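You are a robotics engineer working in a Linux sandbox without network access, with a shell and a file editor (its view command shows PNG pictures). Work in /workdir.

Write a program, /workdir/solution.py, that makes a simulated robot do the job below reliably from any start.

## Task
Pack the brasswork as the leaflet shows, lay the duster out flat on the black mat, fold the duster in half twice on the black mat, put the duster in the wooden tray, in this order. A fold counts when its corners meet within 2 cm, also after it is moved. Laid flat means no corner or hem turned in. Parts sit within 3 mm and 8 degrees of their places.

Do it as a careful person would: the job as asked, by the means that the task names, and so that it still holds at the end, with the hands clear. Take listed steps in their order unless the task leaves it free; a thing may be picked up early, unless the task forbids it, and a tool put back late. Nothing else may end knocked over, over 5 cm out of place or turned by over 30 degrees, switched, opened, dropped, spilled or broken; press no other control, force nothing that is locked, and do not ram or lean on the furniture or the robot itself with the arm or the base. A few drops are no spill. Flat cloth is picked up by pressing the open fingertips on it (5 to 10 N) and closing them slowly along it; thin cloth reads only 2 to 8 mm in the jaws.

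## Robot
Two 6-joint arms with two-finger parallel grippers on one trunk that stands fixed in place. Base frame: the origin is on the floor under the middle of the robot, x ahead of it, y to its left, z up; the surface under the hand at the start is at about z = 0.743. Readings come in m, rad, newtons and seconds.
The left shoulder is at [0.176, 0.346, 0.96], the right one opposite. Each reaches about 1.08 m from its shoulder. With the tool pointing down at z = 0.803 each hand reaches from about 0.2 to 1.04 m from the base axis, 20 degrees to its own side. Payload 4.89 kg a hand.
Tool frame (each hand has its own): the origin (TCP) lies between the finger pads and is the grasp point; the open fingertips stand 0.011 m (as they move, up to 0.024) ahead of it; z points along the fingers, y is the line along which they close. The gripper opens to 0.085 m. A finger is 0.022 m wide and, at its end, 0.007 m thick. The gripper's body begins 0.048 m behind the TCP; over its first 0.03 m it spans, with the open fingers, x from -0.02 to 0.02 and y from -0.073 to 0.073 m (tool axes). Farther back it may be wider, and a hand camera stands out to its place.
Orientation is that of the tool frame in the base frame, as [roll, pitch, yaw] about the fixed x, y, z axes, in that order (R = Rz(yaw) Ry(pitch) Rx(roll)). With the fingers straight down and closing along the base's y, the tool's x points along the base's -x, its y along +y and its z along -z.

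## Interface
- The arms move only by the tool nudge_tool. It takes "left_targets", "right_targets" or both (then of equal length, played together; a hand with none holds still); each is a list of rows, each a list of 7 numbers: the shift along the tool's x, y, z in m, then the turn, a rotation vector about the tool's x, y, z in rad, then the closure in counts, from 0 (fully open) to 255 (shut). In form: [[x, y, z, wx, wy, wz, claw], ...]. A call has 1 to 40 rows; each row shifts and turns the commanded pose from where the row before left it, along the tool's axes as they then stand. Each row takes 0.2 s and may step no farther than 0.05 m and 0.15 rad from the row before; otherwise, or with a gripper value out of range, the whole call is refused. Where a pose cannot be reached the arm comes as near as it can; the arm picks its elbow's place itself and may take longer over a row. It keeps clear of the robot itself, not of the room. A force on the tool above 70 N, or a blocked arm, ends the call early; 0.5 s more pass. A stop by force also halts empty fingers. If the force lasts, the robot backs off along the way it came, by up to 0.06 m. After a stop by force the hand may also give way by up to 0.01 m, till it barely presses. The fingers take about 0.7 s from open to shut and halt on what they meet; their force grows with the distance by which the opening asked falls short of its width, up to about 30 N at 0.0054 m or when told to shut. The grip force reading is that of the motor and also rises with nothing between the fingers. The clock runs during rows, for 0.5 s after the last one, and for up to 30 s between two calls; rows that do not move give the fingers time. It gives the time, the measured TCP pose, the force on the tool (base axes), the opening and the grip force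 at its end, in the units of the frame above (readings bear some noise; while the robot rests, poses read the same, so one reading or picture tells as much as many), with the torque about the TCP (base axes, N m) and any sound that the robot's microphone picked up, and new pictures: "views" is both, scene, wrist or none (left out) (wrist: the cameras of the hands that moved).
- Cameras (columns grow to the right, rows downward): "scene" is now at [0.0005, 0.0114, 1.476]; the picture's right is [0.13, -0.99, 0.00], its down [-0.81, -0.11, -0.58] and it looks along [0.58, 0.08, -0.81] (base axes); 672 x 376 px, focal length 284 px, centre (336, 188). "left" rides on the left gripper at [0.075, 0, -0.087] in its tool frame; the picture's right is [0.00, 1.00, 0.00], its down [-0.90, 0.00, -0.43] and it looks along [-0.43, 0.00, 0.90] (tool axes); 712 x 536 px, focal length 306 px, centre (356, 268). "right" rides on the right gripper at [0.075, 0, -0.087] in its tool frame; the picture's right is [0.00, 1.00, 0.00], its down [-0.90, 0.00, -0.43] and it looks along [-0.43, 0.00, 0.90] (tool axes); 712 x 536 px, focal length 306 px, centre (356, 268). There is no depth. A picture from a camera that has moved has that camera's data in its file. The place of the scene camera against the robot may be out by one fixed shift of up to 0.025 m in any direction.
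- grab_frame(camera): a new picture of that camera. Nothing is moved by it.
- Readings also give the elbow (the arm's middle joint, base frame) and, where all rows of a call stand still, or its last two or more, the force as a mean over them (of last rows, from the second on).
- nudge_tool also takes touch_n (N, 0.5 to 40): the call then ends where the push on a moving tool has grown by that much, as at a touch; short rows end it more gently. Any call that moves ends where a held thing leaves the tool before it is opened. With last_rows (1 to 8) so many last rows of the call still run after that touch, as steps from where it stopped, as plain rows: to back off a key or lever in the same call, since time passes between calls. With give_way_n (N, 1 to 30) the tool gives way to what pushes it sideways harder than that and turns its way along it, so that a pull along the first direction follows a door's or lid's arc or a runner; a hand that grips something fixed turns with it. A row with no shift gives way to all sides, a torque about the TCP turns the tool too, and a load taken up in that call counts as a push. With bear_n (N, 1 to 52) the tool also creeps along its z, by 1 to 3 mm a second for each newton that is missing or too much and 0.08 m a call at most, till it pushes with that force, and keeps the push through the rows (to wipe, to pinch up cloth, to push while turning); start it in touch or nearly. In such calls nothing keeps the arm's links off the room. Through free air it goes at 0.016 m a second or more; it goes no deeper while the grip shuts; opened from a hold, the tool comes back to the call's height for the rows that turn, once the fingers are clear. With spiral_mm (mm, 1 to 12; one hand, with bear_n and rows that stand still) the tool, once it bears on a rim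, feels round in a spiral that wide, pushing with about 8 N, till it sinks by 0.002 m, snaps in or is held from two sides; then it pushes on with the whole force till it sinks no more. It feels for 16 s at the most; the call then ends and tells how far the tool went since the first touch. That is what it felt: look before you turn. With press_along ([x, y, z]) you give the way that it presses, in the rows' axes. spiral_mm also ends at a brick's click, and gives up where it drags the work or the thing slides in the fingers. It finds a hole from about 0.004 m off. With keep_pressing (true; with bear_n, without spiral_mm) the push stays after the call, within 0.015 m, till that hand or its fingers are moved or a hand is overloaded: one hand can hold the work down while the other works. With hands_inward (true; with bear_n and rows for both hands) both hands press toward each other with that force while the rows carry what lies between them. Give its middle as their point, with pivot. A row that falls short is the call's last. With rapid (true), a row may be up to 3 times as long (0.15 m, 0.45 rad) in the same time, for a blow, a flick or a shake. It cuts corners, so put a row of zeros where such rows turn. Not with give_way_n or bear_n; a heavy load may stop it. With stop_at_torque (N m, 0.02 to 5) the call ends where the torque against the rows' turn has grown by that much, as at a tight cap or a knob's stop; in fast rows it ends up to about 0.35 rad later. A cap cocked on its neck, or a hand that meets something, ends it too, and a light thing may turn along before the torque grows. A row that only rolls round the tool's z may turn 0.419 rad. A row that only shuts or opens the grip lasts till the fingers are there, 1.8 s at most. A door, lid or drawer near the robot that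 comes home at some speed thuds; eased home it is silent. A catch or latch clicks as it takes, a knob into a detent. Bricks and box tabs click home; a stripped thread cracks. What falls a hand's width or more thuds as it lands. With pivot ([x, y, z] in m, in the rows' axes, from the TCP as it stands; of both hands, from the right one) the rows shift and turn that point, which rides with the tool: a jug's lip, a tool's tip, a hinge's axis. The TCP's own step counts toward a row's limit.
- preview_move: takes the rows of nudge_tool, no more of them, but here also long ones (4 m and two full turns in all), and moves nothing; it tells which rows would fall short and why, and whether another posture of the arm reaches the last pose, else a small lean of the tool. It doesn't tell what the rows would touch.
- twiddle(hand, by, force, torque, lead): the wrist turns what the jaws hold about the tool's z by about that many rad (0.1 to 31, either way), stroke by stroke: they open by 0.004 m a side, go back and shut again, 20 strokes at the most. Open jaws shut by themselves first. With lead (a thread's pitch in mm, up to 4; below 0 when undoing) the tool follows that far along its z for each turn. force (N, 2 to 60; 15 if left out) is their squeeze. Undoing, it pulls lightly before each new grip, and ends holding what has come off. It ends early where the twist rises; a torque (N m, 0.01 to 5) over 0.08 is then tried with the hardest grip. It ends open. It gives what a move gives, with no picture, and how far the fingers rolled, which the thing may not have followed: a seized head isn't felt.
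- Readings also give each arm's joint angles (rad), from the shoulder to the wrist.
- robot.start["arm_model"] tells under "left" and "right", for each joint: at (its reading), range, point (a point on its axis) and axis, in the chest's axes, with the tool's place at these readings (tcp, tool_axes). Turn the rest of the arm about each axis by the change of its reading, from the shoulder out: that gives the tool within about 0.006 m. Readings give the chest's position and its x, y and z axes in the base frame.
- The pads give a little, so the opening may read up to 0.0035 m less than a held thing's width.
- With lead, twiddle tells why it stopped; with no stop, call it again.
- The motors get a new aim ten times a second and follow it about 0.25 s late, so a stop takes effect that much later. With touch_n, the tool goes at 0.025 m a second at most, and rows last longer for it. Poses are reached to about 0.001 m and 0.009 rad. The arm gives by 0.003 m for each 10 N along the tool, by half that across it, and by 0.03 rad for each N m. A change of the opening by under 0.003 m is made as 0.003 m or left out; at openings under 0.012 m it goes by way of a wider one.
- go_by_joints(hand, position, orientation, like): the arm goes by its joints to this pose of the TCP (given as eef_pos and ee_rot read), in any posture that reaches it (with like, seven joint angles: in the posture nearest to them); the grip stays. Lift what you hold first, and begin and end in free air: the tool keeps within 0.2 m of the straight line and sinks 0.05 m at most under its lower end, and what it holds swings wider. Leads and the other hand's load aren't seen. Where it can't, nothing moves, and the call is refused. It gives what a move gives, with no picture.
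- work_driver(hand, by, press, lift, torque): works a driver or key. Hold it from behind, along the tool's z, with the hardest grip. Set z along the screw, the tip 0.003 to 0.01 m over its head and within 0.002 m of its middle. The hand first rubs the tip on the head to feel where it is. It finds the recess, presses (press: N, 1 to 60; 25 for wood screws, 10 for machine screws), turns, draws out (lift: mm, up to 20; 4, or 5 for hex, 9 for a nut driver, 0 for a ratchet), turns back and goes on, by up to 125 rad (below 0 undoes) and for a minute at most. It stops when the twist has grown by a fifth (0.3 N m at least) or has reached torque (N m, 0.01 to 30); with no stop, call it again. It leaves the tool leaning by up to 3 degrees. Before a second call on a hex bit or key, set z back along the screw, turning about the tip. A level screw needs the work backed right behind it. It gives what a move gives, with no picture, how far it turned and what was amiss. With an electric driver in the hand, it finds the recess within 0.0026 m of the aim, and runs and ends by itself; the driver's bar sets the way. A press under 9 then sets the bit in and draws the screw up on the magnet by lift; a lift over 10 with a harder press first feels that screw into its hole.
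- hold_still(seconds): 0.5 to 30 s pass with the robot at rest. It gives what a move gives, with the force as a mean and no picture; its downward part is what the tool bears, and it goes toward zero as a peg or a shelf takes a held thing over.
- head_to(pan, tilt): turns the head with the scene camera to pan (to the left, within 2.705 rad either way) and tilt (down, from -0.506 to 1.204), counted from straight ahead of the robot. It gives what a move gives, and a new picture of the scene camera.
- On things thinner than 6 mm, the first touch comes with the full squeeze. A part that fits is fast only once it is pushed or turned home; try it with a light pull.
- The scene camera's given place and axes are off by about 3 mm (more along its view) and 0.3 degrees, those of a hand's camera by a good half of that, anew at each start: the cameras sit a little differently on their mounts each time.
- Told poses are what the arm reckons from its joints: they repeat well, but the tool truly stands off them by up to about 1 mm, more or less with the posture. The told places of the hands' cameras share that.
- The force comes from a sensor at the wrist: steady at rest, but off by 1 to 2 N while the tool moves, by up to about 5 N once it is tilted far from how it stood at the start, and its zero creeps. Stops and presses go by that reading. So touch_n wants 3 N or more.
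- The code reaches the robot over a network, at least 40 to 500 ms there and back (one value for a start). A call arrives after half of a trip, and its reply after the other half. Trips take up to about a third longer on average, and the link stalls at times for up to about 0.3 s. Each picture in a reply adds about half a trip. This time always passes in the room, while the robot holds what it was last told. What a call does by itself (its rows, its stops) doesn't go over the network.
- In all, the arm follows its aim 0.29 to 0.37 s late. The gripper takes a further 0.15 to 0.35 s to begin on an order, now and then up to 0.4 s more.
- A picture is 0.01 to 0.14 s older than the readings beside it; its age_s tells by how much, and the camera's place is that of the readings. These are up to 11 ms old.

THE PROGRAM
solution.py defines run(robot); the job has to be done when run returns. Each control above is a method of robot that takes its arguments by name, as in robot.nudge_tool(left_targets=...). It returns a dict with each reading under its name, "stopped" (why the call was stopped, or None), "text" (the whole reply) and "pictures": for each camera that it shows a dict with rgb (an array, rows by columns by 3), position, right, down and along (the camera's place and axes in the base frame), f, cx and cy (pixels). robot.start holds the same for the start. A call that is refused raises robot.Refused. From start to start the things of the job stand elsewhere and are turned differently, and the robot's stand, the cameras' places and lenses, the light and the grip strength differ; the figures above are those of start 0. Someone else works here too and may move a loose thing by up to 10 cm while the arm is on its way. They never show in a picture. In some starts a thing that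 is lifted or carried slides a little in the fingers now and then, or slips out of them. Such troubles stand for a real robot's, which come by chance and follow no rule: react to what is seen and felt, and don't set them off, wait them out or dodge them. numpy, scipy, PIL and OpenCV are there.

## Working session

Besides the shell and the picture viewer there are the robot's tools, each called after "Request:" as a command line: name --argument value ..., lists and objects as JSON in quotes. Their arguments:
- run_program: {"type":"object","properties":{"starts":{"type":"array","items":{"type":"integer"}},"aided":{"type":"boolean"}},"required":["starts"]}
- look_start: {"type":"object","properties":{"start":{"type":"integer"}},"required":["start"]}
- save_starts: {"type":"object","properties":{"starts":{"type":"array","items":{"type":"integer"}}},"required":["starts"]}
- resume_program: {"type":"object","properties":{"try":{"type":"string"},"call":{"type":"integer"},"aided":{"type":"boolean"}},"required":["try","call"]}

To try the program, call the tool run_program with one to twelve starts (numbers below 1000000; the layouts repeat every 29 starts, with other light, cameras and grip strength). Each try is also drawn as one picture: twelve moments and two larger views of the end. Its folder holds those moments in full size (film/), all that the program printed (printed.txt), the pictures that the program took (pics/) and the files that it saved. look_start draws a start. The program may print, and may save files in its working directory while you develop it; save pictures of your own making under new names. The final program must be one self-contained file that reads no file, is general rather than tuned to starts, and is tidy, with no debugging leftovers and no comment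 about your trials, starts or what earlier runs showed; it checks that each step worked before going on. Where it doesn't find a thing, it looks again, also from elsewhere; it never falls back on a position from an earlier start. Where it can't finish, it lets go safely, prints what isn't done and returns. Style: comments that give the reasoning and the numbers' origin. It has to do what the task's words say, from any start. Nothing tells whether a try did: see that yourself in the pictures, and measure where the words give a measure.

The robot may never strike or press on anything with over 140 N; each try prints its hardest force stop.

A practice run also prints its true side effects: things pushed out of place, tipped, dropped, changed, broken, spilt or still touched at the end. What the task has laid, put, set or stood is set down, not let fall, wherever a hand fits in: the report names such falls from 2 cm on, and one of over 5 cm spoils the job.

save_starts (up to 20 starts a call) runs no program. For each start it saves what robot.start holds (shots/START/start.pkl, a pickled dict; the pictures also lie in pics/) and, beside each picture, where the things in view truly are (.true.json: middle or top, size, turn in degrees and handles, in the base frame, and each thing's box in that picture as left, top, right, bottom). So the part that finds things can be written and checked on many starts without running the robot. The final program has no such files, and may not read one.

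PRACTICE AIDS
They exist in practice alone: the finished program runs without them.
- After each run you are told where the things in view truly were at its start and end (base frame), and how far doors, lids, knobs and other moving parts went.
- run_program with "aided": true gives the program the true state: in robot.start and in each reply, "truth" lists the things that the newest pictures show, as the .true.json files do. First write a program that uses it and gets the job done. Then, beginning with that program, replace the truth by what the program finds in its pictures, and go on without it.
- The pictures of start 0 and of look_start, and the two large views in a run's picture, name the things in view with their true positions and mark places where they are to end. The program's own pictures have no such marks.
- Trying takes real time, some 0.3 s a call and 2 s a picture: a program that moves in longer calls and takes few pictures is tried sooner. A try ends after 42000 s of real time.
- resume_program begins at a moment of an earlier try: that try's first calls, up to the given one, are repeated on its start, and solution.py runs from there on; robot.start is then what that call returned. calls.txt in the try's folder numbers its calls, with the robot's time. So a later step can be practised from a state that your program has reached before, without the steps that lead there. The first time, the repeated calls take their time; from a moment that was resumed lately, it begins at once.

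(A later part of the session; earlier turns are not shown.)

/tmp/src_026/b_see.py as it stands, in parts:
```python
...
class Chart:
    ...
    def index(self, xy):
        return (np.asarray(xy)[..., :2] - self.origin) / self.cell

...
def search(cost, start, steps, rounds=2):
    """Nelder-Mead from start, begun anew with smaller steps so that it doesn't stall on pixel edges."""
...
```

```bash
cd /workdir && cat > dev/tk2.py <<'EOF'
import sys,re
for D in sys.argv[1:]:
    L=open(D+'/log.txt').read().split('\n')
    if 'FOLD1' not in L: continue
    i=L.index('FOLD1'); out=[]
    for k in range(i,len(L)):
        if L[k].startswith('TAKE'):
            calls=[l for l in L[max(i,k-9):k] if 'nudge' in l][-4:]
            s=''
            for l in calls:
                m=re.search(r' ([LR])\[(\d+)\] \[.*?\] F\[(.*?)\] gap ([\d.]+)',l)
                F=[float(x) for x in m.group(3).split(',')]
                s+=' %s%s%s:%.0f/%.1f'%(m.group(1),'b' if 'bear' in l else '',m.group(2),F[2],1000*float(m.group(4)))+('!'+re.search(r'at (\d+) N',l).group(1) if 'limit' in l else '')
            out.append(s+(' X' if 'False' in L[k] else ''))
    print(D[5:].replace('_start','/'),' |'.join(out))
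EOF
python dev/tk2.py runs/02[567]_start*
```

```text
025/116  Rb4:15/35.6 Rb4:13/17.5 R1:4/16.5 R1:7/2.6 | Lb4:13/35.6 Lb4:13/16.5 L1:8/16.5 L1:11/2.6 | Rb4:13/35.6 Rb4:20/14.5 R1:2/14.5 R1:14/2.6 | Lb4:13/35.6 Lb4:13/16.8 L1:9/16.5 L1:9/7.9 | Rb4:13/36.0 Rb4:13/17.2 R1:6/16.8 R1:6/2.3 | Lb4:15/35.3 Lb4:16/18.2 L1:8/16.8 L1:10/1.7
025/117  Rb4:14/36.4 Rb4:12/17.2 R1:6/16.8 R10:8/4.8 | Lb4:1/34.0 Lb4:11/17.2 L1:8/16.8 L10:8/4.1 | Rb4:13/36.7 Rb4:6/18.0 R1:6/17.2 R10:4/2.4 | Lb4:14/37.6 Lb4:12/15.1 L1:9/13.9 L10:9/3.2 | Rb6:14/40.8 Rb6:11/14.8 R1:7/14.5 R1:10/12.1
025/118  Rb4:26/31.5 Rb4:2/15.0!101 X | Rb4:14/35.3 Rb4:62/15.0 R1:22/15.0 R1:2/3.5!84 X | Rb4:12/36.4 Rb4:2/15.0 R1:0/14.7 R1:3/3.2 | Lb4:14/36.0 Lb4:11/17.5 L1:7/16.8 L1:8/7.7
025/120  Rb4:16/33.6 Rb4:4/14.8 R1:3/14.8 R1:10/6.8 | Lb4:12/36.8 Lb4:12/18.4 L1:7/17.2 L1:10/4.8 | Rb6:14/38.8 Rb6:12/14.4 R1:6/14.4 R1:6/12.0
025/121  Rb4:14/36.0 Rb4:13/18.0 R1:1/16.8 R10:-0/4.8 | Lb4:12/32.9 Lb4:13/17.5 L1:9/17.3 L10:8/4.3 | Rb6:14/39.1 Rb6:12/13.2 R1:4/13.2 R1:9/7.7
025/124  Rb4:13/35.1 Rb4:4/15.7 R1:4/15.7 R1:23/4.1 | Lb4:15/36.0 Lb4:11/17.1 L1:6/17.1 L1:9/3.5 | Rb6:12/38.9 Rb6:12/13.9 R1:4/13.6 R1:7/10.4
025/126  Rb4:12/34.8 Rb4:13/15.2 R1:6/15.6 R1:7/7.2 | Lb4:15/36.4 Lb4:12/16.8 L1:7/16.4 L1:10/3.2 | Rb5:14/28.0 Rb4:11/14.4 R1:6/14.0 R1:6/11.2
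025/127  Rb4:13/33.5 Rb4:8/14.4 R1:2/14.4!70 R10:4/4.8 | Lb4:14/36.9 Lb4:12/19.2 L1:9/17.2 L10:8/4.4 | Rb5:12/30.4 Rb4:10/14.9 R1:5/14.4 R1:4/12.8
025/128  Rb4:15/35.1 Rb4:11/17.2 R1:6/16.8 R1:1/3.2 | Lb4:14/36.4 Lb4:12/18.1 L1:7/17.2 L1:8/3.6 | Rb5:12/30.0 Rb4:11/12.7 R1:6/12.5 R1:6/4.3
025/129  Rb4:16/34.8 Rb4:7/15.6 R1:3/14.8 R1:8/7.7 | Lb4:1/34.3 Lb4:12/17.2 L1:7/16.8 L1:8/2.0 | Rb6:12/38.8 Rb6:12/13.6 R1:8/13.3 R1:11/7.7
025/130  Rb4:14/35.6 Rb4:18/14.4 R1:4/14.0 R10:18/5.2 | Lb4:14/34.8 Lb4:12/14.0 L1:6/13.2 L10:5/3.2 | Rb6:14/38.0 Rb6:13/14.9 R1:7/14.0 R1:8/7.2
025/137  Rb4:18/35.3 Rb4:2/17.1 R1:45/16.7 R1:2/3.0!84 X | Rb4:16/36.1 Rb4:6/16.0 R1:10/16.0 R1:2/3.0 | Lb4:13/34.6 Lb4:13/16.3 L1:8/16.0 L1:10/2.3 | Rb6:15/40.7 Rb6:12/12.5 R1:6/11.8 R1:7/8.7
026/145  Rb4:12/17.5 R1:7/17.2 R8:1/4.7 R2:2/4.7 | Lb4:13/16.0 L1:8/15.6 L8:10/2.7 L2:9/2.7 | Rb3:14/76.4 Rb7:15/38.2 Rb7:10/7.0 R2:9/7.0
026/148  Rb5:2/15.6 R1:1/15.6 R8:0/2.9 R2:2/2.9 | Lb5:12/17.2 L1:9/16.9 L8:10/3.6 L2:9/3.6 | Rb3:15/75.7 Rb7:17/38.5 Rb7:10/7.3 R2:10/7.3
026/150  Rb4:13/16.0 R1:6/15.6 R8:50/4.8 R2:-1/4.8 | Lb4:13/16.8 L1:9/16.3 L8:7/3.2 L2:6/3.2 | Rb3:13/76.3 Rb7:17/39.3 Rb7:10/11.6 R2:10/11.6
026/154  Rb5:11/16.0 R1:5/16.0 R8:4/10.4 R2:4/10.4 | Lb5:10/16.8 L1:6/16.0 L8:8/4.0 L2:8/4.0 | Rb3:14/75.6 Rb7:16/38.4 Rb7:12/10.4 R2:12/10.4
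026/156  Rb4:12/17.6 R1:8/17.6 R8:3/4.8 R2:17/4.8 | Lb4:14/16.4 L1:7/16.0 L8:6/4.0 L2:9/4.0 | Rb3:14/76.4 Rb7:17/39.6 Rb7:12/5.6 R2:11/5.6
026/160  Rb5:4/15.5 R1:3/15.2 R8:7/3.7 R2:5/3.1 | Lb5:10/16.4 L1:8/16.4 L8:7/4.0 L2:7/4.0 | Rb3:14/76.3 Rb7:13/37.2 Rb7:11/10.5 R2:11/10.5
026/164  Rb4:14/16.5 R1:7/16.5 R8:1/4.5 R2:48/4.5 | Lb4:11/17.1 L1:7/16.8 L8:9/2.0 L2:7/2.0 | Rb3:12/75.9 Rb7:16/38.4 Rb7:12/8.1 R2:12/8.1
026/165  Rb5:8/17.3 R1:7/16.7 R8:4/3.7 R2:3/3.7 | Lb5:11/17.3 L1:8/17.3 L8:6/3.7 L2:6/3.7 | Rb3:13/77.2 Rb7:15/39.1 Rb7:11/7.5 R2:11/7.5
026/167  Rb4:11/16.8 R1:8/16.4 R8:2/4.4 R2:56/4.4 | Lb4:12/16.4 L1:12/16.0 L8:10/4.4 L2:10/4.0 | Rb3:12/76.0 Rb7:15/38.0 Rb7:12/10.4 R2:12/10.4
026/168  Rb5:2/15.6 R1:39/15.6 R8:1/9.5 R2:3/9.5 | Lb5:10/16.0 L1:7/16.0 L8:7/2.7 L2:6/2.7 | Rb3:14/75.1 Rb7:16/37.6 Rb7:12/10.0 R2:12/10.0
026/171  Rb4:10/16.7 R1:21/16.3 R8:3/4.4 R2:24/4.4 | Lb4:15/16.3 L1:7/16.0 L8:6/2.7 L2:10/2.7 | Rb3:15/75.5 Rb7:20/35.7 Rb7:9/10.5 R2:9/10.5
026/173  Rb5:15/15.9 R1:4/15.9 R8:1/3.0 R2:2/3.0 | Lb5:8/16.6 L1:7/16.3 L8:9/2.2 L2:10/2.2 | Rb3:14/75.9 Rb7:16/37.7 Rb7:13/12.6 R2:13/12.6
027/175  Rb4:22/16.7 R1:7/16.7 R8:10/8.7 R2:10/8.7 | Lb4:13/17.9 L1:9/17.1 L8:9/2.7 L2:9/2.7 | Rb3:14/76.4 Rb7:16/38.8 Rb7:12/6.1 R2:11/6.1
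027/176  Rb4:0/17.5 R1:-0/17.1 R8:0/4.9 R2:0/4.9 | Lb4:11/17.5 L1:7/16.7 L8:6/7.2 L2:6/7.2 | Rb3:14/77.1 Rb7:16/38.4 Rb7:13/11.8 R2:13/11.8
027/178  Rb4:14/17.5 R1:6/16.5 R8:7/5.1 R2:8/5.1 | Lb4:14/17.3 L1:8/16.7 L8:9/3.2 L2:9/3.2 | Rb3:14/76.4 Rb7:17/39.2 Rb7:11/8.4 R2:11/8.4
027/180  Rb3:12/53.7 Rb3:12/54.1 Rb4:14/35.4 Rb4:24/16.7!70 X | Rb4:25/16.3 R1:8/16.0 R8:7/3.7 R2:2/3.7 | Lb4:13/18.4 L1:8/17.3 L8:7/2.7 L2:7/2.7 | Rb3:12/75.5 Rb7:15/38.1 Rb7:11/5.4 R2:11/5.4
027/181  Rb4:12/16.0 R1:3/16.0 R8:11/5.2 R2:11/5.2 | Lb4:12/13.7 L1:8/13.1 L8:6/3.2 L2:6/3.2 | Rb3:15/76.0 Rb7:16/35.3 Rb7:12/11.2 R2:12/11.2
027/182  Rb3:13/53.2 Rb3:13/52.8 Rb4:13/34.6 Rb4:5/15.2!70 X | Rb3:13/53.6 Rb3:13/53.2 Rb4:13/33.1 Rb4:1/14.8!81 X | Rb4:13/16.3 R1:7/15.6 R8:8/10.3 R2:8/10.3 | Lb4:12/15.6 L1:8/15.6 L8:9/3.4 L2:8/3.4 | Rb3:14/76.0 Rb7:16/37.6 Rb7:11/7.2 R2:11/7.2
027/183  Rb4:13/16.5 R1:6/16.5 R8:4/3.9 R2:-2/3.9 | Lb4:12/16.8 L1:6/16.8 L8:6/6.3 L2:6/6.3 | Rb3:14/75.6 Rb7:17/37.2 Rb7:12/6.3 R2:12/6.3
027/184  Rb4:14/18.2 R1:-0/16.6 R8:2/4.8 R2:1/4.8 | Lb4:12/16.0 L1:7/15.7 L8:13/3.5 L2:13/3.5 | Rb3:14/76.2 Rb7:17/38.4 Rb7:12/10.9 R2:12/10.9
027/186  Rb4:13/17.2 R1:7/16.4 R8:20/4.8 R2:3/4.8 | Lb4:11/16.4 L1:7/16.0 L8:6/2.8 L2:6/2.8 | Rb3:15/76.0 Rb7:17/38.8 Rb7:10/9.7 R2:10/9.7
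027/187  Rb4:11/16.8 R1:6/16.4 R8:6/4.8 R2:9/4.8 | Lb4:12/16.0 L1:8/15.6 L8:7/3.2 L2:9/3.2 | Rb3:14/76.0 Rb7:16/38.0 Rb7:14/10.8 R2:14/10.8
027/197  Rb4:9/15.5 R1:9/15.2 R8:6/4.7 R2:7/4.7 | Lb4:12/16.4 L1:9/15.5 L8:10/3.7 L2:9/3.7 | Rb3:14/77.5 Rb7:16/38.4 Rb7:12/10.9 R2:12/10.9
027/198  Rb4:13/17.3 R1:7/16.8 R8:4/5.3 R2:4/4.8 | Lb4:12/18.0 L1:10/17.5 L8:9/3.1 L2:7/3.1 | Rb3:14/76.1 Rb7:17/38.9 Rb7:12/6.7 R2:12/6.7
```

```bash
cd /workdir; ls -ld --time-style=full-iso runs/027_start*/ runs/027_start175/* solution.py | awk '{print $6,$7,$9}' | cut -c1-80 | head -50; ls -ld --time-style=full-iso runs/02[456]_start1[16][06]/ | awk '{print $6,$7,$9}'; grep -c grab_frame runs/027_start*/log.txt; cat runs/027_start175/printed.txt | head
```

```text
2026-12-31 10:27:28.465317001 runs/027_start175/
1970-01-01 00:00:00.000000000 runs/027_start175/calls.txt
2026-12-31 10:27:28.425317003 runs/027_start175/film
1970-01-01 00:00:00.000000000 runs/027_start175/film.png
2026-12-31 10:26:19.937320078 runs/027_start175/log.txt
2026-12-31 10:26:27.693632449 runs/027_start175/pics
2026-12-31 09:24:55.157727909 runs/027_start175/printed.txt
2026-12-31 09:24:54.617076845 runs/027_start175/solution.py
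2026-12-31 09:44:58.475503685 runs/027_start175/v01.pkl
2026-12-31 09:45:07.669431105 runs/027_start175/v02.pkl
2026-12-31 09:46:38.366196263 runs/027_start175/v03.pkl
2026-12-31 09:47:55.159423190 runs/027_start175/v04.pkl
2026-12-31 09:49:35.978719084 runs/027_start175/v05.pkl
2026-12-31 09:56:40.398366474 runs/027_start175/v06.pkl
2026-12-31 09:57:41.648929300 runs/027_start175/v07.pkl
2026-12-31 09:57:52.449657839 runs/027_start175/v08.pkl
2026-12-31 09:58:52.087914165 runs/027_start175/v09.pkl
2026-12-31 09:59:01.299584026 runs/027_start175/v10.pkl
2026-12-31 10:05:02.413886039 runs/027_start175/v11.pkl
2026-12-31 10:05:06.050265656 runs/027_start175/v12.pkl
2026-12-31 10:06:46.475426218 runs/027_start175/v13.pkl
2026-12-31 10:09:52.329364431 runs/027_start175/v14.pkl
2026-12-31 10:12:40.758047391 runs/027_start175/v15.pkl
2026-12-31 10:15:21.452321955 runs/027_start175/v16.pkl
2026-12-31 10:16:02.780886441 runs/027_start175/v17.pkl
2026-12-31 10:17:39.263950036 runs/027_start175/v18.pkl
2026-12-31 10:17:50.858812789 runs/027_start175/v19.pkl
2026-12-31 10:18:05.420751114 runs/027_start175/v20.pkl
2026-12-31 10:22:15.510038261 runs/027_start175/v21.pkl
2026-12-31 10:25:32.945103255 runs/027_start175/v22.pkl
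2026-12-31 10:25:43.497368657 runs/027_start175/v23.pkl
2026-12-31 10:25:59.337853687 runs/027_start175/v24.pkl
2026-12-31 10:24:07.797326013 runs/027_start176/
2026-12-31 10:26:18.569320140 runs/027_start178/
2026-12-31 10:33:49.661299882 runs/027_start180/
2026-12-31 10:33:10.321301649 runs/027_start181/
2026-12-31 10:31:58.053304894 runs/027_start182/
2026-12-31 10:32:07.889304452 runs/027_start183/
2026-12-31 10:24:36.165324739 runs/027_start184/
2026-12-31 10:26:12.261320423 runs/027_start186/
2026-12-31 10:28:26.817314380 runs/027_start187/
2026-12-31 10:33:04.601301905 runs/027_start197/
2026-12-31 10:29:50.545310620 runs/027_start198/
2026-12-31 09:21:34.121494586 solution.py
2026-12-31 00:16:24.086963557 runs/024_start110/
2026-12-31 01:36:33.538747570 runs/025_start116/
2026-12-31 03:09:36.582496842 runs/026_start160/
runs/027_start175/log.txt:57
runs/027_start176/log.txt:43
runs/027_start178/log.txt:42
runs/027_start180/log.txt:44
runs/027_start181/log.txt:55
runs/027_start182/log.txt:47
runs/027_start183/log.txt:59
runs/027_start184/log.txt:44
runs/027_start186/log.txt:42
runs/027_start187/log.txt:48
runs/027_start197/log.txt:59
runs/027_start198/log.txt:49
```

```bash
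cd /workdir && cat > dev/stw2.py <<'EOF'
import sys,re,numpy as np
g=lambda l:np.array([eval(x) for x in re.findall(r'\[[-\d,]+\]',l)])
f=lambda v:'('+','.join('%d'%x for x in v)+')'
for D in sys.argv[1:]:
    L=open(D+'/log.txt').read().split('\n')
    if 'FOLD2' not in L: continue
    i=L.index('FOLD2'); B=g([l for l in L[:i] if l.startswith('DUSTER')][-1]); out=[]
    for l in L[i:]:
        if l.startswith('DUSTER') and 'close' not in l:
            w=l.split(); C=g(l); tag=w[3] if w[1]=='note' else 'end'
            if tag.startswith('bea'): continue
            out.append(tag+(' abs0%s'%f((C-B)[0,:2]) if tag=='shut' else '')+''.join(f((C[k]-C[0]-B[k]+B[0])[:2]) for k in (1,2,3)))
    print(D[-3:],''.join(f((B[k]-B[0])[:2]) for k in (1,2,3)),'|',' '.join(out))
EOF
python dev/stw2.py runs/02[67]_start*
```

```text
145 (19,2)(2,6)(9,-2) | shut abs0(0,2)(-3,2)(-3,2)(-1,6) lifted(-4,-12)(-6,-10)(-4,-8) over(0,-8)(-3,-8)(-3,-7) tray(0,-10)(-2,-9)(-3,-8) end(-1,-10)(-2,-8)(-3,-8)
148 (14,-1)(1,13)(7,1) | shut abs0(0,0)(-2,3)(-1,4)(0,3) lifted(-6,-5)(-1,-1)(0,-2) over(-8,-7)(-1,-1)(0,-2) tray(-8,-7)(-1,0)(0,-2) end(-9,-7)(-1,0)(-1,-1)
150 (14,9)(1,4)(7,1) | shut abs0(0,0)(-3,0)(-2,4)(-1,4) lifted(-6,-13)(-4,-6)(-2,-1) over(-12,-13)(-5,-5)(-2,-1) tray(-13,-19)(-7,-7)(-3,-3) end(-12,-19)(-6,-7)(-2,-2)
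154 (4,-18)(4,3)(8,-1) | shut abs0(-1,-1)(0,1)(-2,3)(0,2) lifted(2,-10)(0,-9)(1,-7) over(3,-9)(0,-4)(1,-1) tray(0,-11)(0,-11)(0,-9) end(0,-11)(0,-11)(0,-9)
156 (-1,8)(-7,11)(9,-2) | shut abs0(0,0)(-1,-1)(0,3)(0,3) lifted(1,-10)(4,-2)(3,-4) over(-1,-11)(3,-3)(3,-4) tray(-1,-11)(3,-3)(4,-4) end(-1,-12)(3,-3)(3,-5)
160 (21,12)(5,28)(5,0) | shut abs0(0,0)(-3,1)(-2,2)(-1,2) lifted(-1,-2)(-1,-1)(0,0) over(4,3)(7,-1)(2,0) tray(5,-1)(10,3)(2,-1) end(4,0)(10,3)(2,0)
164 (7,19)(-6,14)(7,-4) | shut abs0(0,-1)(-2,-3)(-2,1)(-2,1) lifted(0,-12)(-1,-6)(-1,-7) over(-2,-17)(-3,-12)(-3,-8) tray(0,-10)(-1,-5)(-3,-8) end(-1,-10)(-1,-4)(-3,-7)
165 (4,-4)(-1,14)(14,3) | shut abs0(0,0)(-4,-2)(-3,0)(-2,0) lifted(-8,-11)(-8,-8)(-6,-3) over(-10,-10)(-10,-14)(-6,-5) tray(-11,-12)(-9,-8)(-6,-5) end(-11,-12)(-9,-8)(-6,-5)
167 (13,32)(-1,29)(0,1) | shut abs0(0,0)(-2,-1)(-2,1)(-1,1) lifted(2,-16)(3,-4)(1,-6) over(9,-15)(12,-11)(2,-7) tray(9,-12)(12,5)(1,-7) end(9,-11)(12,5)(1,-7)Traceback (most recent call last):
  File "/workdir/dev/stw2.py", line 7, in <module>
    i=L.index('FOLD2'); B=g([l for l in L[:i] if l.startswith('DUSTER')][-1]); out=[]
                            ~~~~~~~~~~~~~~~~~~~~~~~~~~~~~~~~~~~~~~~~~~~~^^^^
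IndexError: list index out of range
```

```bash
cd /workdir && sed -e "s/if 'FOLD1' not in L/if 'FLAT' not in L or 'FOLD1' not in L/; s/i=L.index('FOLD1'); out=\[\]/i=L.index('FLAT'); out=[]/; s/range(i,len(L))/range(i,L.index('FOLD1'))/" dev/tk2.py > dev/tk1.py && python dev/tk1.py runs/02[7]_start*; echo; python dev/tk2.py runs/02[34]_start* | cut -c1-170; grep -n "^VA\|^VB\|^PLAN\|^P = " -A1 runs/023_start70/solution.py runs/024_start78/solution.py runs/025_start116/solution.py runs/026_start145/solution.py | cut -c1-330
```

```text
027/175  Rb3:1/12.9 R1:-0/12.5 R8:0/2.3 R2:0/2.3 | Lb3:11/14.8 L1:9/13.7 L8:8/2.3 L2:8/2.3
027/176  Rb3:10/13.7 R1:6/13.3 R8:6/4.2 R2:6/4.2 | Lb3:11/14.4 L1:1/12.9 L8:0/2.3 L2:0/2.3
027/178  Rb3:11/14.3 R1:8/12.7 R8:7/2.4 R2:7/2.4 | Lb3:12/13.2 L1:8/12.7 L8:9/2.4 L2:9/2.4
027/180  Rb3:12/15.0 R1:7/13.9 R8:8/2.4 R2:8/2.4 | Lb3:12/13.9 L1:0/12.9 L8:-0/2.4 L2:0/2.4
027/181  Rb3:10/12.1 R1:8/12.1 R8:8/2.3 R2:8/2.3 | Lb3:13/10.8 L1:9/10.4 L8:8/2.3 L2:8/2.3
027/182  Rb3:12/11.8 R1:7/11.8 R8:9/2.3 R2:8/2.3 | Lb3:10/13.3 L1:0/12.5 L8:-0/2.3 L2:-0/2.3
027/183  Rb3:13/13.5 R1:8/14.1 R8:6/2.4 R2:6/2.4 | Lb3:11/14.4 L1:1/13.2 L8:0/2.4 L2:0/2.4
027/184  Rb3:11/12.8 R1:7/12.5 R8:7/2.6 R2:7/2.6 | Lb3:12/12.8 L1:8/12.8 L8:8/2.6 L2:8/2.6
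027/186  Rb3:12/12.0 R1:8/12.0 R8:8/2.4 R2:8/2.4 | Lb3:12/14.0 L1:9/13.6 L8:8/2.4 L2:7/2.4
027/187  Rb3:12/14.0 R1:9/14.0 R8:8/2.3 R2:8/2.3 | Lb3:11/13.3 L1:2/12.0 L8:1/2.3 L2:2/2.3
027/197  Rb3:12/12.4 R1:9/12.1 R8:9/2.5 R2:9/2.5 | Lb3:12/14.9 L1:8/13.9 L8:6/2.5 L2:6/2.5
027/198  Rb3:11/13.2 R1:9/12.7 R8:8/2.4 R2:8/2.4 | Lb3:12/12.5 L1:1/11.3 L8:0/2.4 L2:0/2.4

023/70  Rb3:12/53.2 Rb6:11/24.3 R1:4/23.6 R6:5/4.9 | Lb7:12/54.0 Lb6:13/25.8 L1:6/25.1 L6:6/1.9 | Rb6:14/36.5 Rb5:10/16.0 R1:4/15.6 R6:5/4.2
023/71  Rb3:12/53.2 Rb6:12/24.8 R1:4/24.0 R6:8/4.8 | Lb3:12/53.2 Lb6:11/25.6 L1:5/25.2 L6:8/2.4 | Rb6:13/37.2 Rb5:12/16.8 R1:6/16.4 R6:7/3.6
023/72  Rb3:12/53.6 Rb6:11/25.2 R1:4/24.8 R6:8/6.4 | Lb7:12/54.0 Lb6:13/27.6 L1:8/26.4 L6:10/7.2 | Rb6:14/40.0 Rb5:11/16.4 R1:5/16.4 R6:8/7.6
023/73  Rb3:12/53.4 Rb6:14/26.1 R1:4/25.0 R6:2/5.9 | Lb3:11/53.4 Lb6:13/24.6 L1:7/24.2 L6:9/2.7 | Rb6:12/39.4 Rb5:11/17.2 R1:6/16.4 R6:6/6.2
023/74  Rb3:11/53.3 Rb6:3/26.0 R1:7/24.7 R6:10/6.8 | Lb3:12/53.6 Lb6:13/24.7 L1:7/23.9 L6:8/2.9 | Rb6:14/39.5 Rb5:11/17.2 R1:4/16.9 R6:4/6.5
023/75  Rb3:13/53.6 Rb6:12/24.8 R1:6/24.4 R6:6/6.4 | Lb3:12/52.8 Lb6:13/24.4 L1:5/24.0 L6:7/1.6 | Rb6:12/38.8 Rb5:12/16.8 R1:5/16.4 R6:6/8.8
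023/76  Rb3:12/53.2 Rb6:14/25.1 R1:3/24.0 R6:16/3.2 | Lb3:12/53.2 Lb6:12/25.1 L1:4/24.3 L6:6/2.7 | Rb6:12/39.2 Rb5:10/15.9 R1:5/15.7 R6:6/7.6
023/77  Rb3:12/53.3 Rb6:14/25.2 R1:5/24.5 R6:9/3.6 | Lb7:11/53.3 Lb6:13/24.5 L1:7/23.8 L6:8/2.2 | Rb6:11/38.9 Rb5:10/15.1 R1:4/14.8 R6:2/8.6
023/78  Rb3:12/53.2 Rb6:12/24.4 R1:7/24.0 R6:8/2.4 | R1:7/24.0 R6:8/2.4 R5:0/2.4 L17:18/52.8 X | Rb3:10/53.2 Rb6:12/25.6 R1:3/24.0 R6:7/2.4 | R1:3/24.0 R6:7/2.4 R5:0/2.4 
023/80  Rb3:10/53.2 Rb6:14/22.8 R1:6/22.4 R6:9/2.7 | Lb3:13/53.6 Lb6:13/23.6 L1:6/23.1 L6:6/8.3 | Rb6:13/37.2 Rb5:9/14.8 R1:4/13.9 R6:4/7.1
023/81  Rb3:14/53.6 Rb6:12/24.8 R1:5/24.1 R6:10/6.6 | Lb7:12/53.9 Lb6:11/23.1 L1:6/22.4 L6:6/4.6 | Rb6:13/37.1 Rb5:13/16.4 R1:5/15.7 R6:7/5.9
024/108  Rb3:11/53.6 Rb6:14/25.5 R1:4/25.3 R10:6/3.2 | Lb3:11/53.1 Lb6:14/25.3 L1:7/24.8 L10:7/2.3 | Rb3:11/54.1 Rb6:14/26.5 R1:4/25.3 R10:26/2.3 | Lb3:10/53.1 Lb6:11/26.
024/110  Rb4:13/36.0 Rb4:14/17.5 R1:9/17.3 R10:8/6.5 | Lb4:12/34.8 Lb4:13/16.8 L1:8/16.3 L10:8/3.6 | Rb5:14/40.0 Rb4:13/22.8 R1:8/22.1 R10:12/4.0 | Rb5:13/39.6 Rb4:12/21.
024/111  Rb3:11/53.2 Rb6:13/24.8 R1:7/24.0 R10:8/4.4 | Lb3:11/53.2 Lb6:13/24.4 L1:7/24.0 L10:8/2.7 | Rb4:13/43.6 Rb4:14/25.2 R1:8/24.8 R10:11/2.7 | Rb4:14/43.6 Rb4:13/24.
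024/113  Rb3:11/45.9 Rb5:14/22.4 R1:5/22.1 R10:2/3.7 | Lb3:10/46.2 Lb5:11/21.8 L1:6/21.1 L10:2/11.6 | Rb4:14/36.0 Rb3:13/25.2 R1:6/24.8 R10:8/3.1 | Rb4:13/38.8 Rb3:13/25.
024/78  Rb3:11/53.6 Rb6:16/24.0 R1:6/23.6 R10:5/5.2 | Lb3:12/54.0 Lb6:13/24.4 L1:7/24.0 L10:7/2.0 | Rb4:14/43.6 Rb4:14/24.8 R1:7/26.0 R10:10/3.6 | Rb4:13/44.4 Rb4:14/25.6
024/87  Rb3:14/53.7 Rb6:16/22.7 R1:5/21.6 R10:2/3.2 | Lb3:12/53.7 Lb6:13/25.9 L1:6/25.7 L10:9/2.4 | Rb4:13/43.5 Rb4:12/23.2 R1:7/22.4 R10:9/6.7 | Rb4:14/44.0 Rb4:12/25.9 
024/88  Rb3:11/52.8 Rb6:12/25.3 R1:5/24.9 R10:8/2.9 | Lb3:10/53.2 Lb6:12/24.9 L1:7/24.0 L10:7/2.4 | Rb4:14/44.0 Rb4:14/25.3 R1:9/24.4 R10:8/5.3
024/89  Rb3:11/45.9 Rb5:14/22.4 R1:5/21.3 R10:10/8.4 | Lb3:12/45.9 Lb5:12/25.5 L1:6/25.2 L10:8/4.5 | Rb3:11/45.6 Rb5:14/26.3 R1:4/24.9 R10:13/2.5 | Lb3:10/45.6 Lb5:11/25.
024/90  Rb4:12/33.6 Rb4:44/14.5 R1:2/14.5 R10:2/4.3 | Lb4:11/35.1 Lb4:11/15.7 L1:8/15.1 L10:9/2.9 | Rb5:15/35.7 Rb4:13/17.7 R1:10/17.1 R10:10/7.5
024/93  Rb3:10/46.4 Rb5:14/26.0 R1:6/25.3 R10:2/2.9 | Lb3:12/46.4 Lb5:15/24.9 L1:9/24.4 L10:6/2.9 | Rb4:13/39.2 Rb3:15/26.4 R1:7/25.3 R10:11/7.7 | Rb4:13/39.2 Rb3:12/26.4
024/94  Rb4:12/35.9 Rb4:12/17.2 R1:7/16.8 R10:4/4.8 | Lb4:13/35.9 Lb4:11/18.1 L1:7/17.6 L10:8/2.3 | Rb5:13/38.9 Rb4:11/20.4 R1:7/19.9 R10:7/4.0
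024/96  Rb3:12/53.6 Rb6:12/23.2 R1:5/22.4 R10:8/7.6 | Lb3:11/52.8 Lb6:13/23.2 L1:5/22.8 L10:6/4.0 | Rb4:13/43.6 Rb4:14/26.4 R1:10/23.6 R10:11/7.2 | Rb4:14/44.0 Rb4:13/26.
runs/023_start70/solution.py:341:VALVE = Kind("safety valve", [
runs/023_start70/solution.py-342-    piece(COPPER, RING, (1, 18.6), (7.5, 18.6)), piece(COPPER, RING, (7.5, 10), (39, 9.3)),
--
runs/023_start70/solution.py:877:P = dict(release=0.035, arc=0.085, short=(0.003, 0.0), carry=0.11, high=0.006, tab=(0.035, 0.043, 0.055), force=12, iron=7, slidegap=0.012, along=(0.07, 0.06),
runs/023_start70/solution.py-878-         right=0.018, eased={1: 0.013, 2: 0.025, 4: 0.016}, extra={1: 0, 2: 0.001, 4: 0}, drag=4, inset=0.028)
--
runs/024_start78/solution.py:345:VALVE = Kind("safety valve", [
runs/024_start78/solution.py-346-    piece(COPPER, RING, (1, 18.6), (7.5, 18.6)), piece(COPPER, RING, (7.5, 10), (39, 9.3)),
--
runs/024_start78/solution.py:883:P = dict(release=0.035, arc=0.085, short=(0.003, 0.004), carry=0.11, high=0.006, tab=(0.035, 0.043, 0.05), force=12, iron=7, slidegap=0.012, along=(0.07, 0.06),
runs/024_start78/solution.py-884-         right=0.018, eased={1: 0.013, 2: 0.025, 4: 0.025}, extra={1: 0, 2: 0.001, 4: 0.001}, drag=4, inset=0.028,
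--
runs/025_start116/solution.py:345:VALVE = Kind("safety valve", [
runs/025_start116/solution.py-346-    piece(COPPER, RING, (1, 18.6), (7.5, 18.6)), piece(COPPER, RING, (7.5, 10), (39, 9.3)),
--
runs/025_start116/solution.py:883:P = dict(release=0.035, arc=0.085, short=(0.003, 0.004), carry=0.11, high=0.006, tab=(0.035, 0.043, 0.055), force=12, iron=7, slidegap=0.012, along=(0.07, 0.06),
runs/025_start116/solution.py-884-         right=0.018, eased={1: 0.013, 2: 0.017, 4: 0.013}, extra={1: 0, 2: 0.0, 4: 0.0}, drag=4, inset=0.028,
--
runs/026_start145/solution.py:357:VALVE = Kind("safety valve", [
runs/026_start145/solution.py-358-    piece(COPPER, RING, (1, 18.6), (7.5, 18.6)), piece(COPPER, RING, (7.5, 10), (39, 9.3)),
--
runs/026_start145/solution.py:1059:P = dict(release=(0.035, 0.035), arc=(0.085, 0.11), short=(0.003, -0.001), carry=0.085, high=0.006, tab=(0.035, 0.043, 0.065), force={1: 12, 2: 12, 4: 14},
runs/026_start145/solution.py-1060-         iron=7, slidegap=0.012, along=(0.07, 0.06), right=0.018, eased={1: 0.013, 2: 0.017}, drag=4, inset=0.028, stagger=0.007)
```

```bash
cd /workdir && cat > dev/miss.py <<'EOF'
import sys,re,numpy as np
g=lambda l:np.array([eval(x) for x in re.findall(r'\[[-\d,]+\]',l)])
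f=lambda v:'('+','.join('%d'%x for x in v)+')'
for D in sys.argv[1:]:
    L=open(D+'/log.txt').read().split('\n')
    if 'FOLD1' not in L: continue
    i=L.index('FOLD1'); B=g([l for l in L[:i] if l.startswith('DUSTER')][-1]); gap=None; res=None
    for k in range(i,len(L)):
        l=L[k]
        if l.startswith('TAKE') and gap is None:
            c=[x for x in L[i:k] if 'bear_n' in x][-1]; gap=re.search(r'gap ([\d.]+)',c).group(1); end=re.search(r'gap ([\d.]+)',[x for x in L[i:k] if 'gap' in x][-1]).group(1)
        if l.startswith('DUSTER') and gap and res is None:
            C=g(l)
            if C[2,2]>790 or C[1,2]>790 or C[2,1]-B[2,1]>100 or C[1,1]-B[1,1]>100: res=np.linalg.norm(C[1]-C[2])
    print(D[5:].replace('_start','/'),'c2-c1',f(B[2]-B[1]),'bear to',gap,'end',end,'pair when lifted',res and round(res))
EOF
python dev/miss.py runs/02[345]_start*
```

```text
023/70 c2-c1 (-4,3,1) bear to 0.0243 end 0.0049 pair when lifted 15
023/71 c2-c1 (-4,2,1) bear to 0.0248 end 0.0048 pair when lifted 18
023/72 c2-c1 (-4,2,1) bear to 0.0252 end 0.0064 pair when lifted 17
023/73 c2-c1 (-1,2,2) bear to 0.0261 end 0.0059 pair when lifted 7
023/74 c2-c1 (-3,-1,2) bear to 0.0260 end 0.0068 pair when lifted 19
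023/75 c2-c1 (-5,2,1) bear to 0.0248 end 0.0064 pair when lifted 14
023/76 c2-c1 (0,1,2) bear to 0.0251 end 0.0032 pair when lifted 23
023/77 c2-c1 (-3,2,1) bear to 0.0252 end 0.0036 pair when lifted 18
023/78 c2-c1 (8,7,9) bear to 0.0244 end 0.0024 pair when lifted None
023/80 c2-c1 (-7,2,3) bear to 0.0228 end 0.0027 pair when lifted 21
023/81 c2-c1 (-2,0,2) bear to 0.0248 end 0.0066 pair when lifted 16
024/108 c2-c1 (-1,2,1) bear to 0.0255 end 0.0032 pair when lifted 122
024/110 c2-c1 (-2,1,2) bear to 0.0175 end 0.0065 pair when lifted 13
024/111 c2-c1 (0,0,2) bear to 0.0248 end 0.0044 pair when lifted 12
024/113 c2-c1 (-9,3,0) bear to 0.0224 end 0.0037 pair when lifted 16
024/78 c2-c1 (-5,2,1) bear to 0.0240 end 0.0052 pair when lifted 17
024/87 c2-c1 (-4,0,2) bear to 0.0227 end 0.0032 pair when lifted 14
024/88 c2-c1 (-3,1,2) bear to 0.0253 end 0.0029 pair when lifted 17
024/89 c2-c1 (-2,1,1) bear to 0.0224 end 0.0084 pair when lifted 96
024/90 c2-c1 (-2,3,1) bear to 0.0145 end 0.0043 pair when lifted 6
024/93 c2-c1 (-1,1,1) bear to 0.0260 end 0.0029 pair when lifted 18
024/94 c2-c1 (-8,0,2) bear to 0.0172 end 0.0048 pair when lifted 14
024/96 c2-c1 (-5,1,1) bear to 0.0232 end 0.0076 pair when lifted 6
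025/116 c2-c1 (-4,0,2) bear to 0.0175 end 0.0026 pair when lifted 121
025/117 c2-c1 (-1,-2,2) bear to 0.0172 end 0.0048 pair when lifted 118
025/118 c2-c1 (-3,1,1) bear to 0.0150 end 0.0150 pair when lifted None
025/120 c2-c1 (-3,3,1) bear to 0.0148 end 0.0068 pair when lifted 36
025/121 c2-c1 (-6,2,0) bear to 0.0180 end 0.0048 pair when lifted 11
025/124 c2-c1 (-4,0,2) bear to 0.0157 end 0.0041 pair when lifted 18
025/126 c2-c1 (-1,1,1) bear to 0.0152 end 0.0072 pair when lifted 24
025/127 c2-c1 (1,0,2) bear to 0.0144 end 0.0048 pair when lifted 7
025/128 c2-c1 (-6,1,2) bear to 0.0172 end 0.0032 pair when lifted 20
025/129 c2-c1 (-7,1,2) bear to 0.0156 end 0.0077 pair when lifted 22
025/130 c2-c1 (-4,4,1) bear to 0.0144 end 0.0052 pair when lifted 7
025/137 c2-c1 (-1,2,2) bear to 0.0171 end 0.0030 pair when lifted 29
```

```bash
cd /workdir && cp -r src /tmp/src_027 && sed -n 246,275p src/f_duster.py && cat src/e_outline.py && cat dev/mock.py | head -120
```

```text
    @staticmethod
    def short_corner(outline):
        """The corner that is out of square with the other three, and the way to its proper place."""
        corners, ideal = outline.corners, DIAGONALS * SIDE / 2
        places = []
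        for k in range(4):
            rest = np.arange(4) != k
            a, b = ideal[rest] - ideal[rest].mean(0), corners[rest] - corners[rest].mean(0)
            angle = np.arctan2((a[:, 0] * b[:, 1] - a[:, 1] * b[:, 0]).sum(), (a * b).sum())
            place = corners[rest].mean(0) + turned(ideal[k] - ideal[rest].mean(0), angle)
            places.append((np.linalg.norm(turned(a, angle) - b), k, place - corners[k]))
        return min(places, key=lambda place: place[0])[1:]

    @staticmethod
    def flat(outline):
        """A hem or corner turned in, or a pleat, shortens a side and takes from the area."""
        sides = np.linalg.norm(outline.corners - np.roll(outline.corners, 1, 0), axis=1)
        return sides.min() > SIDE - 0.012 and outline.area > 0.965 * SIDE ** 2

    def smooth(self, outline, inward):
        """Pulls out a pleat by the ends of the short side. Where two sides are short, a corner is turned
        in: one that lies on top comes out when drawn outward, one that lies under when drawn inward."""
        lengths = np.array([np.linalg.norm(np.subtract(*outline.corners[edge])) for edge in EDGES])
        spots = outline.corners - 0.025 * np.array([unit(corner - outline.centre) for corner in outline.corners])
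        if np.sort(lengths)[1] > SIDE - 0.014:
            left, right = spots[EDGES[lengths.argmin()]]
            way = unit(left - right) * (SIDE + 0.004 - lengths.min()) / 2
            self.slide({LEFT: [left, left + way], RIGHT: [right, right - way]}, step=0.005)
        else:
            index, missing = self.short_corner(outline)


# ------------------------------------------------------------------------- seeing the duster

SIDE = 0.38          # of the open duster
CLOTH_Z = MAT_Z + 0.002
NEAR_LEFT, NEAR_RIGHT, FAR_RIGHT, FAR_LEFT = range(4)
DIAGONALS = np.array([[-1, 1], [-1, -1], [1, -1], [1, 1]])


class Outline:
    """The largest patch of yellow in a picture, as it lies on the bench."""

    def __init__(self, view):
        self.view = view
        self.chart = Chart(view.point([view.centre[0], FINGER_ROW / 2], CLOTH_Z), 0.6, 0.0015)
        red, green, blue = np.moveaxis(view.rgb.astype(np.float32), -1, 0)
        yellow = (np.minimum(red, green) - blue) * (cv2.dilate(view.yellow, np.ones((3, 3))) > 0.5)
        plan = view.sample(cv2.GaussianBlur(yellow, (0, 0), 0.7), self.chart.points(CLOTH_Z))
        # A blurred edge lies where the colour is half as strong as within.
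        level = 0.5 * np.median(plan[plan > 40]) if (plan > 40).any() else np.inf
        mask = cv2.morphologyEx((plan > level).astype(np.uint8), cv2.MORPH_OPEN, np.ones((3, 3)))
        contours, _ = cv2.findContours(mask, cv2.RETR_EXTERNAL, cv2.CHAIN_APPROX_NONE)
        contour = max(contours, key=cv2.contourArea, default=np.zeros((1, 1, 2), np.int32))
        self.mask = cv2.drawContours(np.zeros_like(mask), [contour], -1, 1, -1)
        self.area = self.mask.sum() * self.chart.cell ** 2
        self.points = self.chart.place(contour[:, 0, ::-1])
        self.whole = view.shows(np.c_[self.points, np.full(len(self.points), CLOTH_Z)])
        rough = wrap(np.radians(cv2.minAreaRect(self.points.astype(np.float32))[2]), np.pi / 2)
        self.corners = np.array([self.corner(unit(way)) for way in turned(DIAGONALS, rough)])
        self.centre = self.corners.mean(0)
        near_left, near_right, far_right, far_left = self.corners
        across = near_left + far_left - near_right - far_right
        self.yaw = bearing(far_left + far_right - near_left - near_right + [across[1], -across[0]])

    def corner(self, way):
        """The outline's tip in this direction; blur has rounded about 2 mm off it."""
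        reach = self.points @ way
        tip = self.points[reach > reach.max() - 0.002].mean(0)
        return tip + way * (reach.max() + 0.002 - tip @ way)

    def edge(self, through, way):
        """Where the line through this point, going this way, last leaves the duster."""
        offset = self.points - through
        aside = np.abs(offset @ [-way[1], way[0]])
        return through + way * (offset @ way)[aside <= max(aside.min(), 0.004)].max()

    def depth(self, points):
        """How far inside the outline these points lie."""
        contour = self.points.astype(np.float32)
        return np.array([cv2.pointPolygonTest(contour, (float(x), float(y)), True) for x, y in points])


def layer_corners(view, near, outward, z):
    """In a close picture of a stack of corners: the tip of the top layer, and the tip of the whole stack.
    Each layer's edge throws a thin shadow. Seen from a hub inside the stack, the top layer's edge is the
    innermost unbroken dark line; it is traced over a fan of rays by dynamic programming."""
    light = cv2.GaussianBlur(np.log(view.rgb[..., :2].mean(2, dtype=np.float32) + 8), (0, 0), 0.7)
    shadow = cv2.morphologyEx(light, cv2.MORPH_BLACKHAT, cv2.getStructuringElement(cv2.MORPH_ELLIPSE, (7, 7)))
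    rays = toward(bearing(outward) + np.linspace(-0.5, 0.5, 81)).T
    fan = near - 0.1 * outward + rays[:, None] * np.arange(0.035, 0.14, 0.0005)[:, None]
    points = np.dstack([fan, np.full(fan.shape[:2], z)])
    bare = (view.sample(view.yellow, points) < 0.5) | (view.sample(view.light, points) < -0.6)
    lines = np.maximum(ramp(cv2.blur(view.sample(shadow, points), (1, 3)), 0.025, 0.07), bare)
    gains = lines - 1.5 * np.maximum.accumulate(np.pad(lines, ((0, 0), (5, 0)))[:, :-5], axis=1)
    jumps = 0.02 * np.subtract.outer(*[np.arange(fan.shape[1])] * 2) ** 2
    total, sources = gains[0], []
    for gain in gains[1:]:
        sources.append((total - jumps).argmax(1))
        total = gain + (total - jumps).max(1)
    path = [total.argmax()]
    for source in sources[::-1]:
        path.insert(0, source[path[0]])
    edges = (fan[np.arange(len(rays)), steps] for steps in (path, len(bare.T) - 1 - (~bare)[:, ::-1].argmax(1)))
    return [edge[(edge @ outward).argmax()] for edge in edges]
"""Kinematic stand-in with flat-shaded pictures: catches plain errors before a real try."""
import sys,os,pickle,json,glob,numpy as np,cv2
sys.path.insert(0,'/workdir'); os.makedirs('/tmp/mock',exist_ok=True); os.chdir('/tmp/mock')
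import solution as S
from scipy.spatial.transform import Rotation as R
n=int(sys.argv[1]); st=pickle.load(open(f'/workdir/shots/{n}/start.pkl','rb')); T={}
for f in sorted(glob.glob(f'/workdir/shots/{n}/pics/*.true.json')):
    d=json.load(open(f)); d=d if isinstance(d,list) else d.get('things',d)
    for t in d: T[t['name']]=t
m=np.array(T['black mat']['top']); tr=np.array((T.get('wooden tray') or {'centre':T['brass tray']['top']})['centre'])
KINDS={k.name:k for k in (S.LAMP,S.VALVE,S.CUP,S.WHISTLE)}
PARTS=[S.Thing(k,np.r_[m[:2]+o,.74],S.spin(y)) for k,o,y in ((S.LAMP,[-.15,.47],1.),(S.LAMP,[0,.55],2.5),(S.VALVE,[-.16,.38],0),(S.CUP,[-.07,.36],0),(S.CUP,[-.1,.6],0),(S.WHISTLE,[-.08,.45],0))]
HELD=[]; B=S.Thing(S.BLOCK,np.r_[m[:2]+[.035,.395],.74],S.spin(0))
def brass(s,p,r,rows):
    gap=0.085*(1-rows[-1][6]/255)
    if HELD:
        part,f,q=HELD; part.foot=p+r.apply(f); part.rotation=r*q; part.sunk=0
        if gap>part.kind.width:
            HELD.clear(); g=S.BLOCK_TOP if S.beyond(B,S.BLOCK_HALF,part.middle[:2])<0 else S.MAT_Z if abs(part.middle[1]-m[1])<.28 else .74
            if part.axis[2]>0.97:
                part.rotation=S.spin(part.yaw); part.foot[2]=g
                for i in range(6):
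                    if np.linalg.norm((S.seat(B,i).foot-part.foot)[:2])<0.003: part.foot=S.seat(B,i).foot; part.sunk=.016
            else: n=S.lying(part.kind,part.middle,g,S.bearing(part.axis)); part.foot,part.rotation=n.foot,n.rotation
            while any(o is not part and not o.sunk and np.linalg.norm((o.middle-part.middle)[:2])<0.05 for o in PARTS) and g<.75: part.foot=part.foot+[0,0.01,0]
            print('mock release',part.kind.name,part.foot,part.axis)
    else:
        for part in PARTS:
            if np.linalg.norm(part.middle-p)<0.04 and gap<part.kind.width: HELD.extend([part,r.inv().apply(part.foot-p),r.inv()*part.rotation]); break
class Robot:
    class Refused(Exception): pass
    def __init__(s):
        s.start=dict(st,truth=list(T.values())); s.s={k:v for k,v in s.start.items() if k!='pictures'}; s.cloth=np.array(T['duster']['own_corners'])[:,:2]; s.stage=0; s.s['text']=''
    def nudge_tool(s,**k):
        for h in('left','right'):
            rows=k.get(h+'_targets')
            if rows is None: continue
            assert 1<=len(rows)<=40
            p=np.array(s.s[h+'_eef_pos']); r=R.from_euler('xyz',s.s[h+'_ee_rot'])
            for w in rows:
                assert np.linalg.norm(w[:3])<=0.05 and np.linalg.norm(w[3:6])<=0.15 and 0<=w[6]<=255,w
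                p=p+r.apply(w[:3]); r=r*R.from_rotvec(w[3:6])
                if S.spare_reach(h,p,r)<0: print('REACH',h,p)
            if h=='left': brass(s,p,r,rows)
            s.s.update({h+'_eef_pos':p.tolist(),h+'_ee_rot':r.as_euler('xyz').tolist(),h+'_finger_gap':max(0.085*(1-w[6]/255),HELD[0].kind.width-.001 if HELD and h=='left' else 0.003),h+'_mean force':[0,0,0]})
        s.s['time']+=0.2*len(rows or k.get('left_targets'))+0.8; s.s['stopped']=None
        return dict(s.s,pictures={})
    def preview_move(s,**k): return dict(text='ok')
    def head_to(s,**k): return {}
    def grab_frame(s,camera):
        p=np.array(s.s[camera+'_eef_pos']); r=R.from_euler('xyz',s.s[camera+'_ee_rot'])
        pic=dict(position=p+r.apply([.075,0,-.087]),right=r.apply([0,1,0]),down=r.apply([-.903,0,-.43]),along=r.apply([-.43,0,.903]),f=306.,cx=356,cy=268,rgb=np.full((536,712,3),(82,115,92),np.uint8))
        v=S.View(pic); im=pic['rgb']
        def poly(xy,z,c): cv2.fillConvexPoly(im,np.round(v.project(np.c_[xy,np.full(len(xy),z)])*16-8).astype(np.int32),c,cv2.LINE_AA,4)
        poly(m[:2]+S.SQUARE*S.MAT_HALF,.743,(88,88,92)); poly(tr[:2]+S.SQUARE*.125,.755,(120,85,75))
        b=S.Thing(S.BLOCK,np.r_[m[:2]+[.035,.395],.74],S.spin(0)); l=S.paint(v,[b],np.zeros((536,712),np.uint8)); im[l==S.WOOD]=(130,95,85); im[l==S.HOLE]=(20,30,70)
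        l=S.paint(v,sorted(PARTS,key=lambda t:-np.linalg.norm(t.middle-v.eye)),np.zeros((536,712),np.uint8)); im[l==S.BRASS]=(190,160,60); im[l==S.COPPER]=(220,150,105); im[l==S.GREY]=(110,110,110)
        poly(s.cloth,.745,(230,190,40)); return dict(pictures={camera:pic},truth=list(dict(T,duster=dict(T['duster'],own_corners=np.c_[s.cloth,np.full(4,.744)].tolist())).values()))
rb=Robot(); c=m[:2]+[0,-.045]
def after(name,f):
    g=getattr(S.Duster,name)
    def w(*a,**k): r=g(*a,**k); f(); return r
    setattr(S.Duster,name,w)
def setc(x): rb.cloth=x
def tow(self,o,*g,_t=S.Duster.tow):
    r=_t(self,o,*g); setc(r+S.DIAGONALS*.19); return r
S.Duster.tow=tow
def fo(): rb.stage+=1; setc(c+[-.095,0]+S.DIAGONALS*[.09,.19] if rb.stage==1 else c+[-.095,.095]+S.DIAGONALS*.09)
_lb=S.Duster.left_behind; S.Duster.left_behind=lambda *a: _lb(*a) and False
after('fold',fo); after('stow',lambda:setc(tr[:2]+S.DIAGONALS*.09))
S.run(rb); os.system("grep -E 'REACH|Error|Trouble|line|DONE' log.txt | tail -8 | cut -c1-200; grep -o 't=[0-9.]*' log.txt | tail -1")
```

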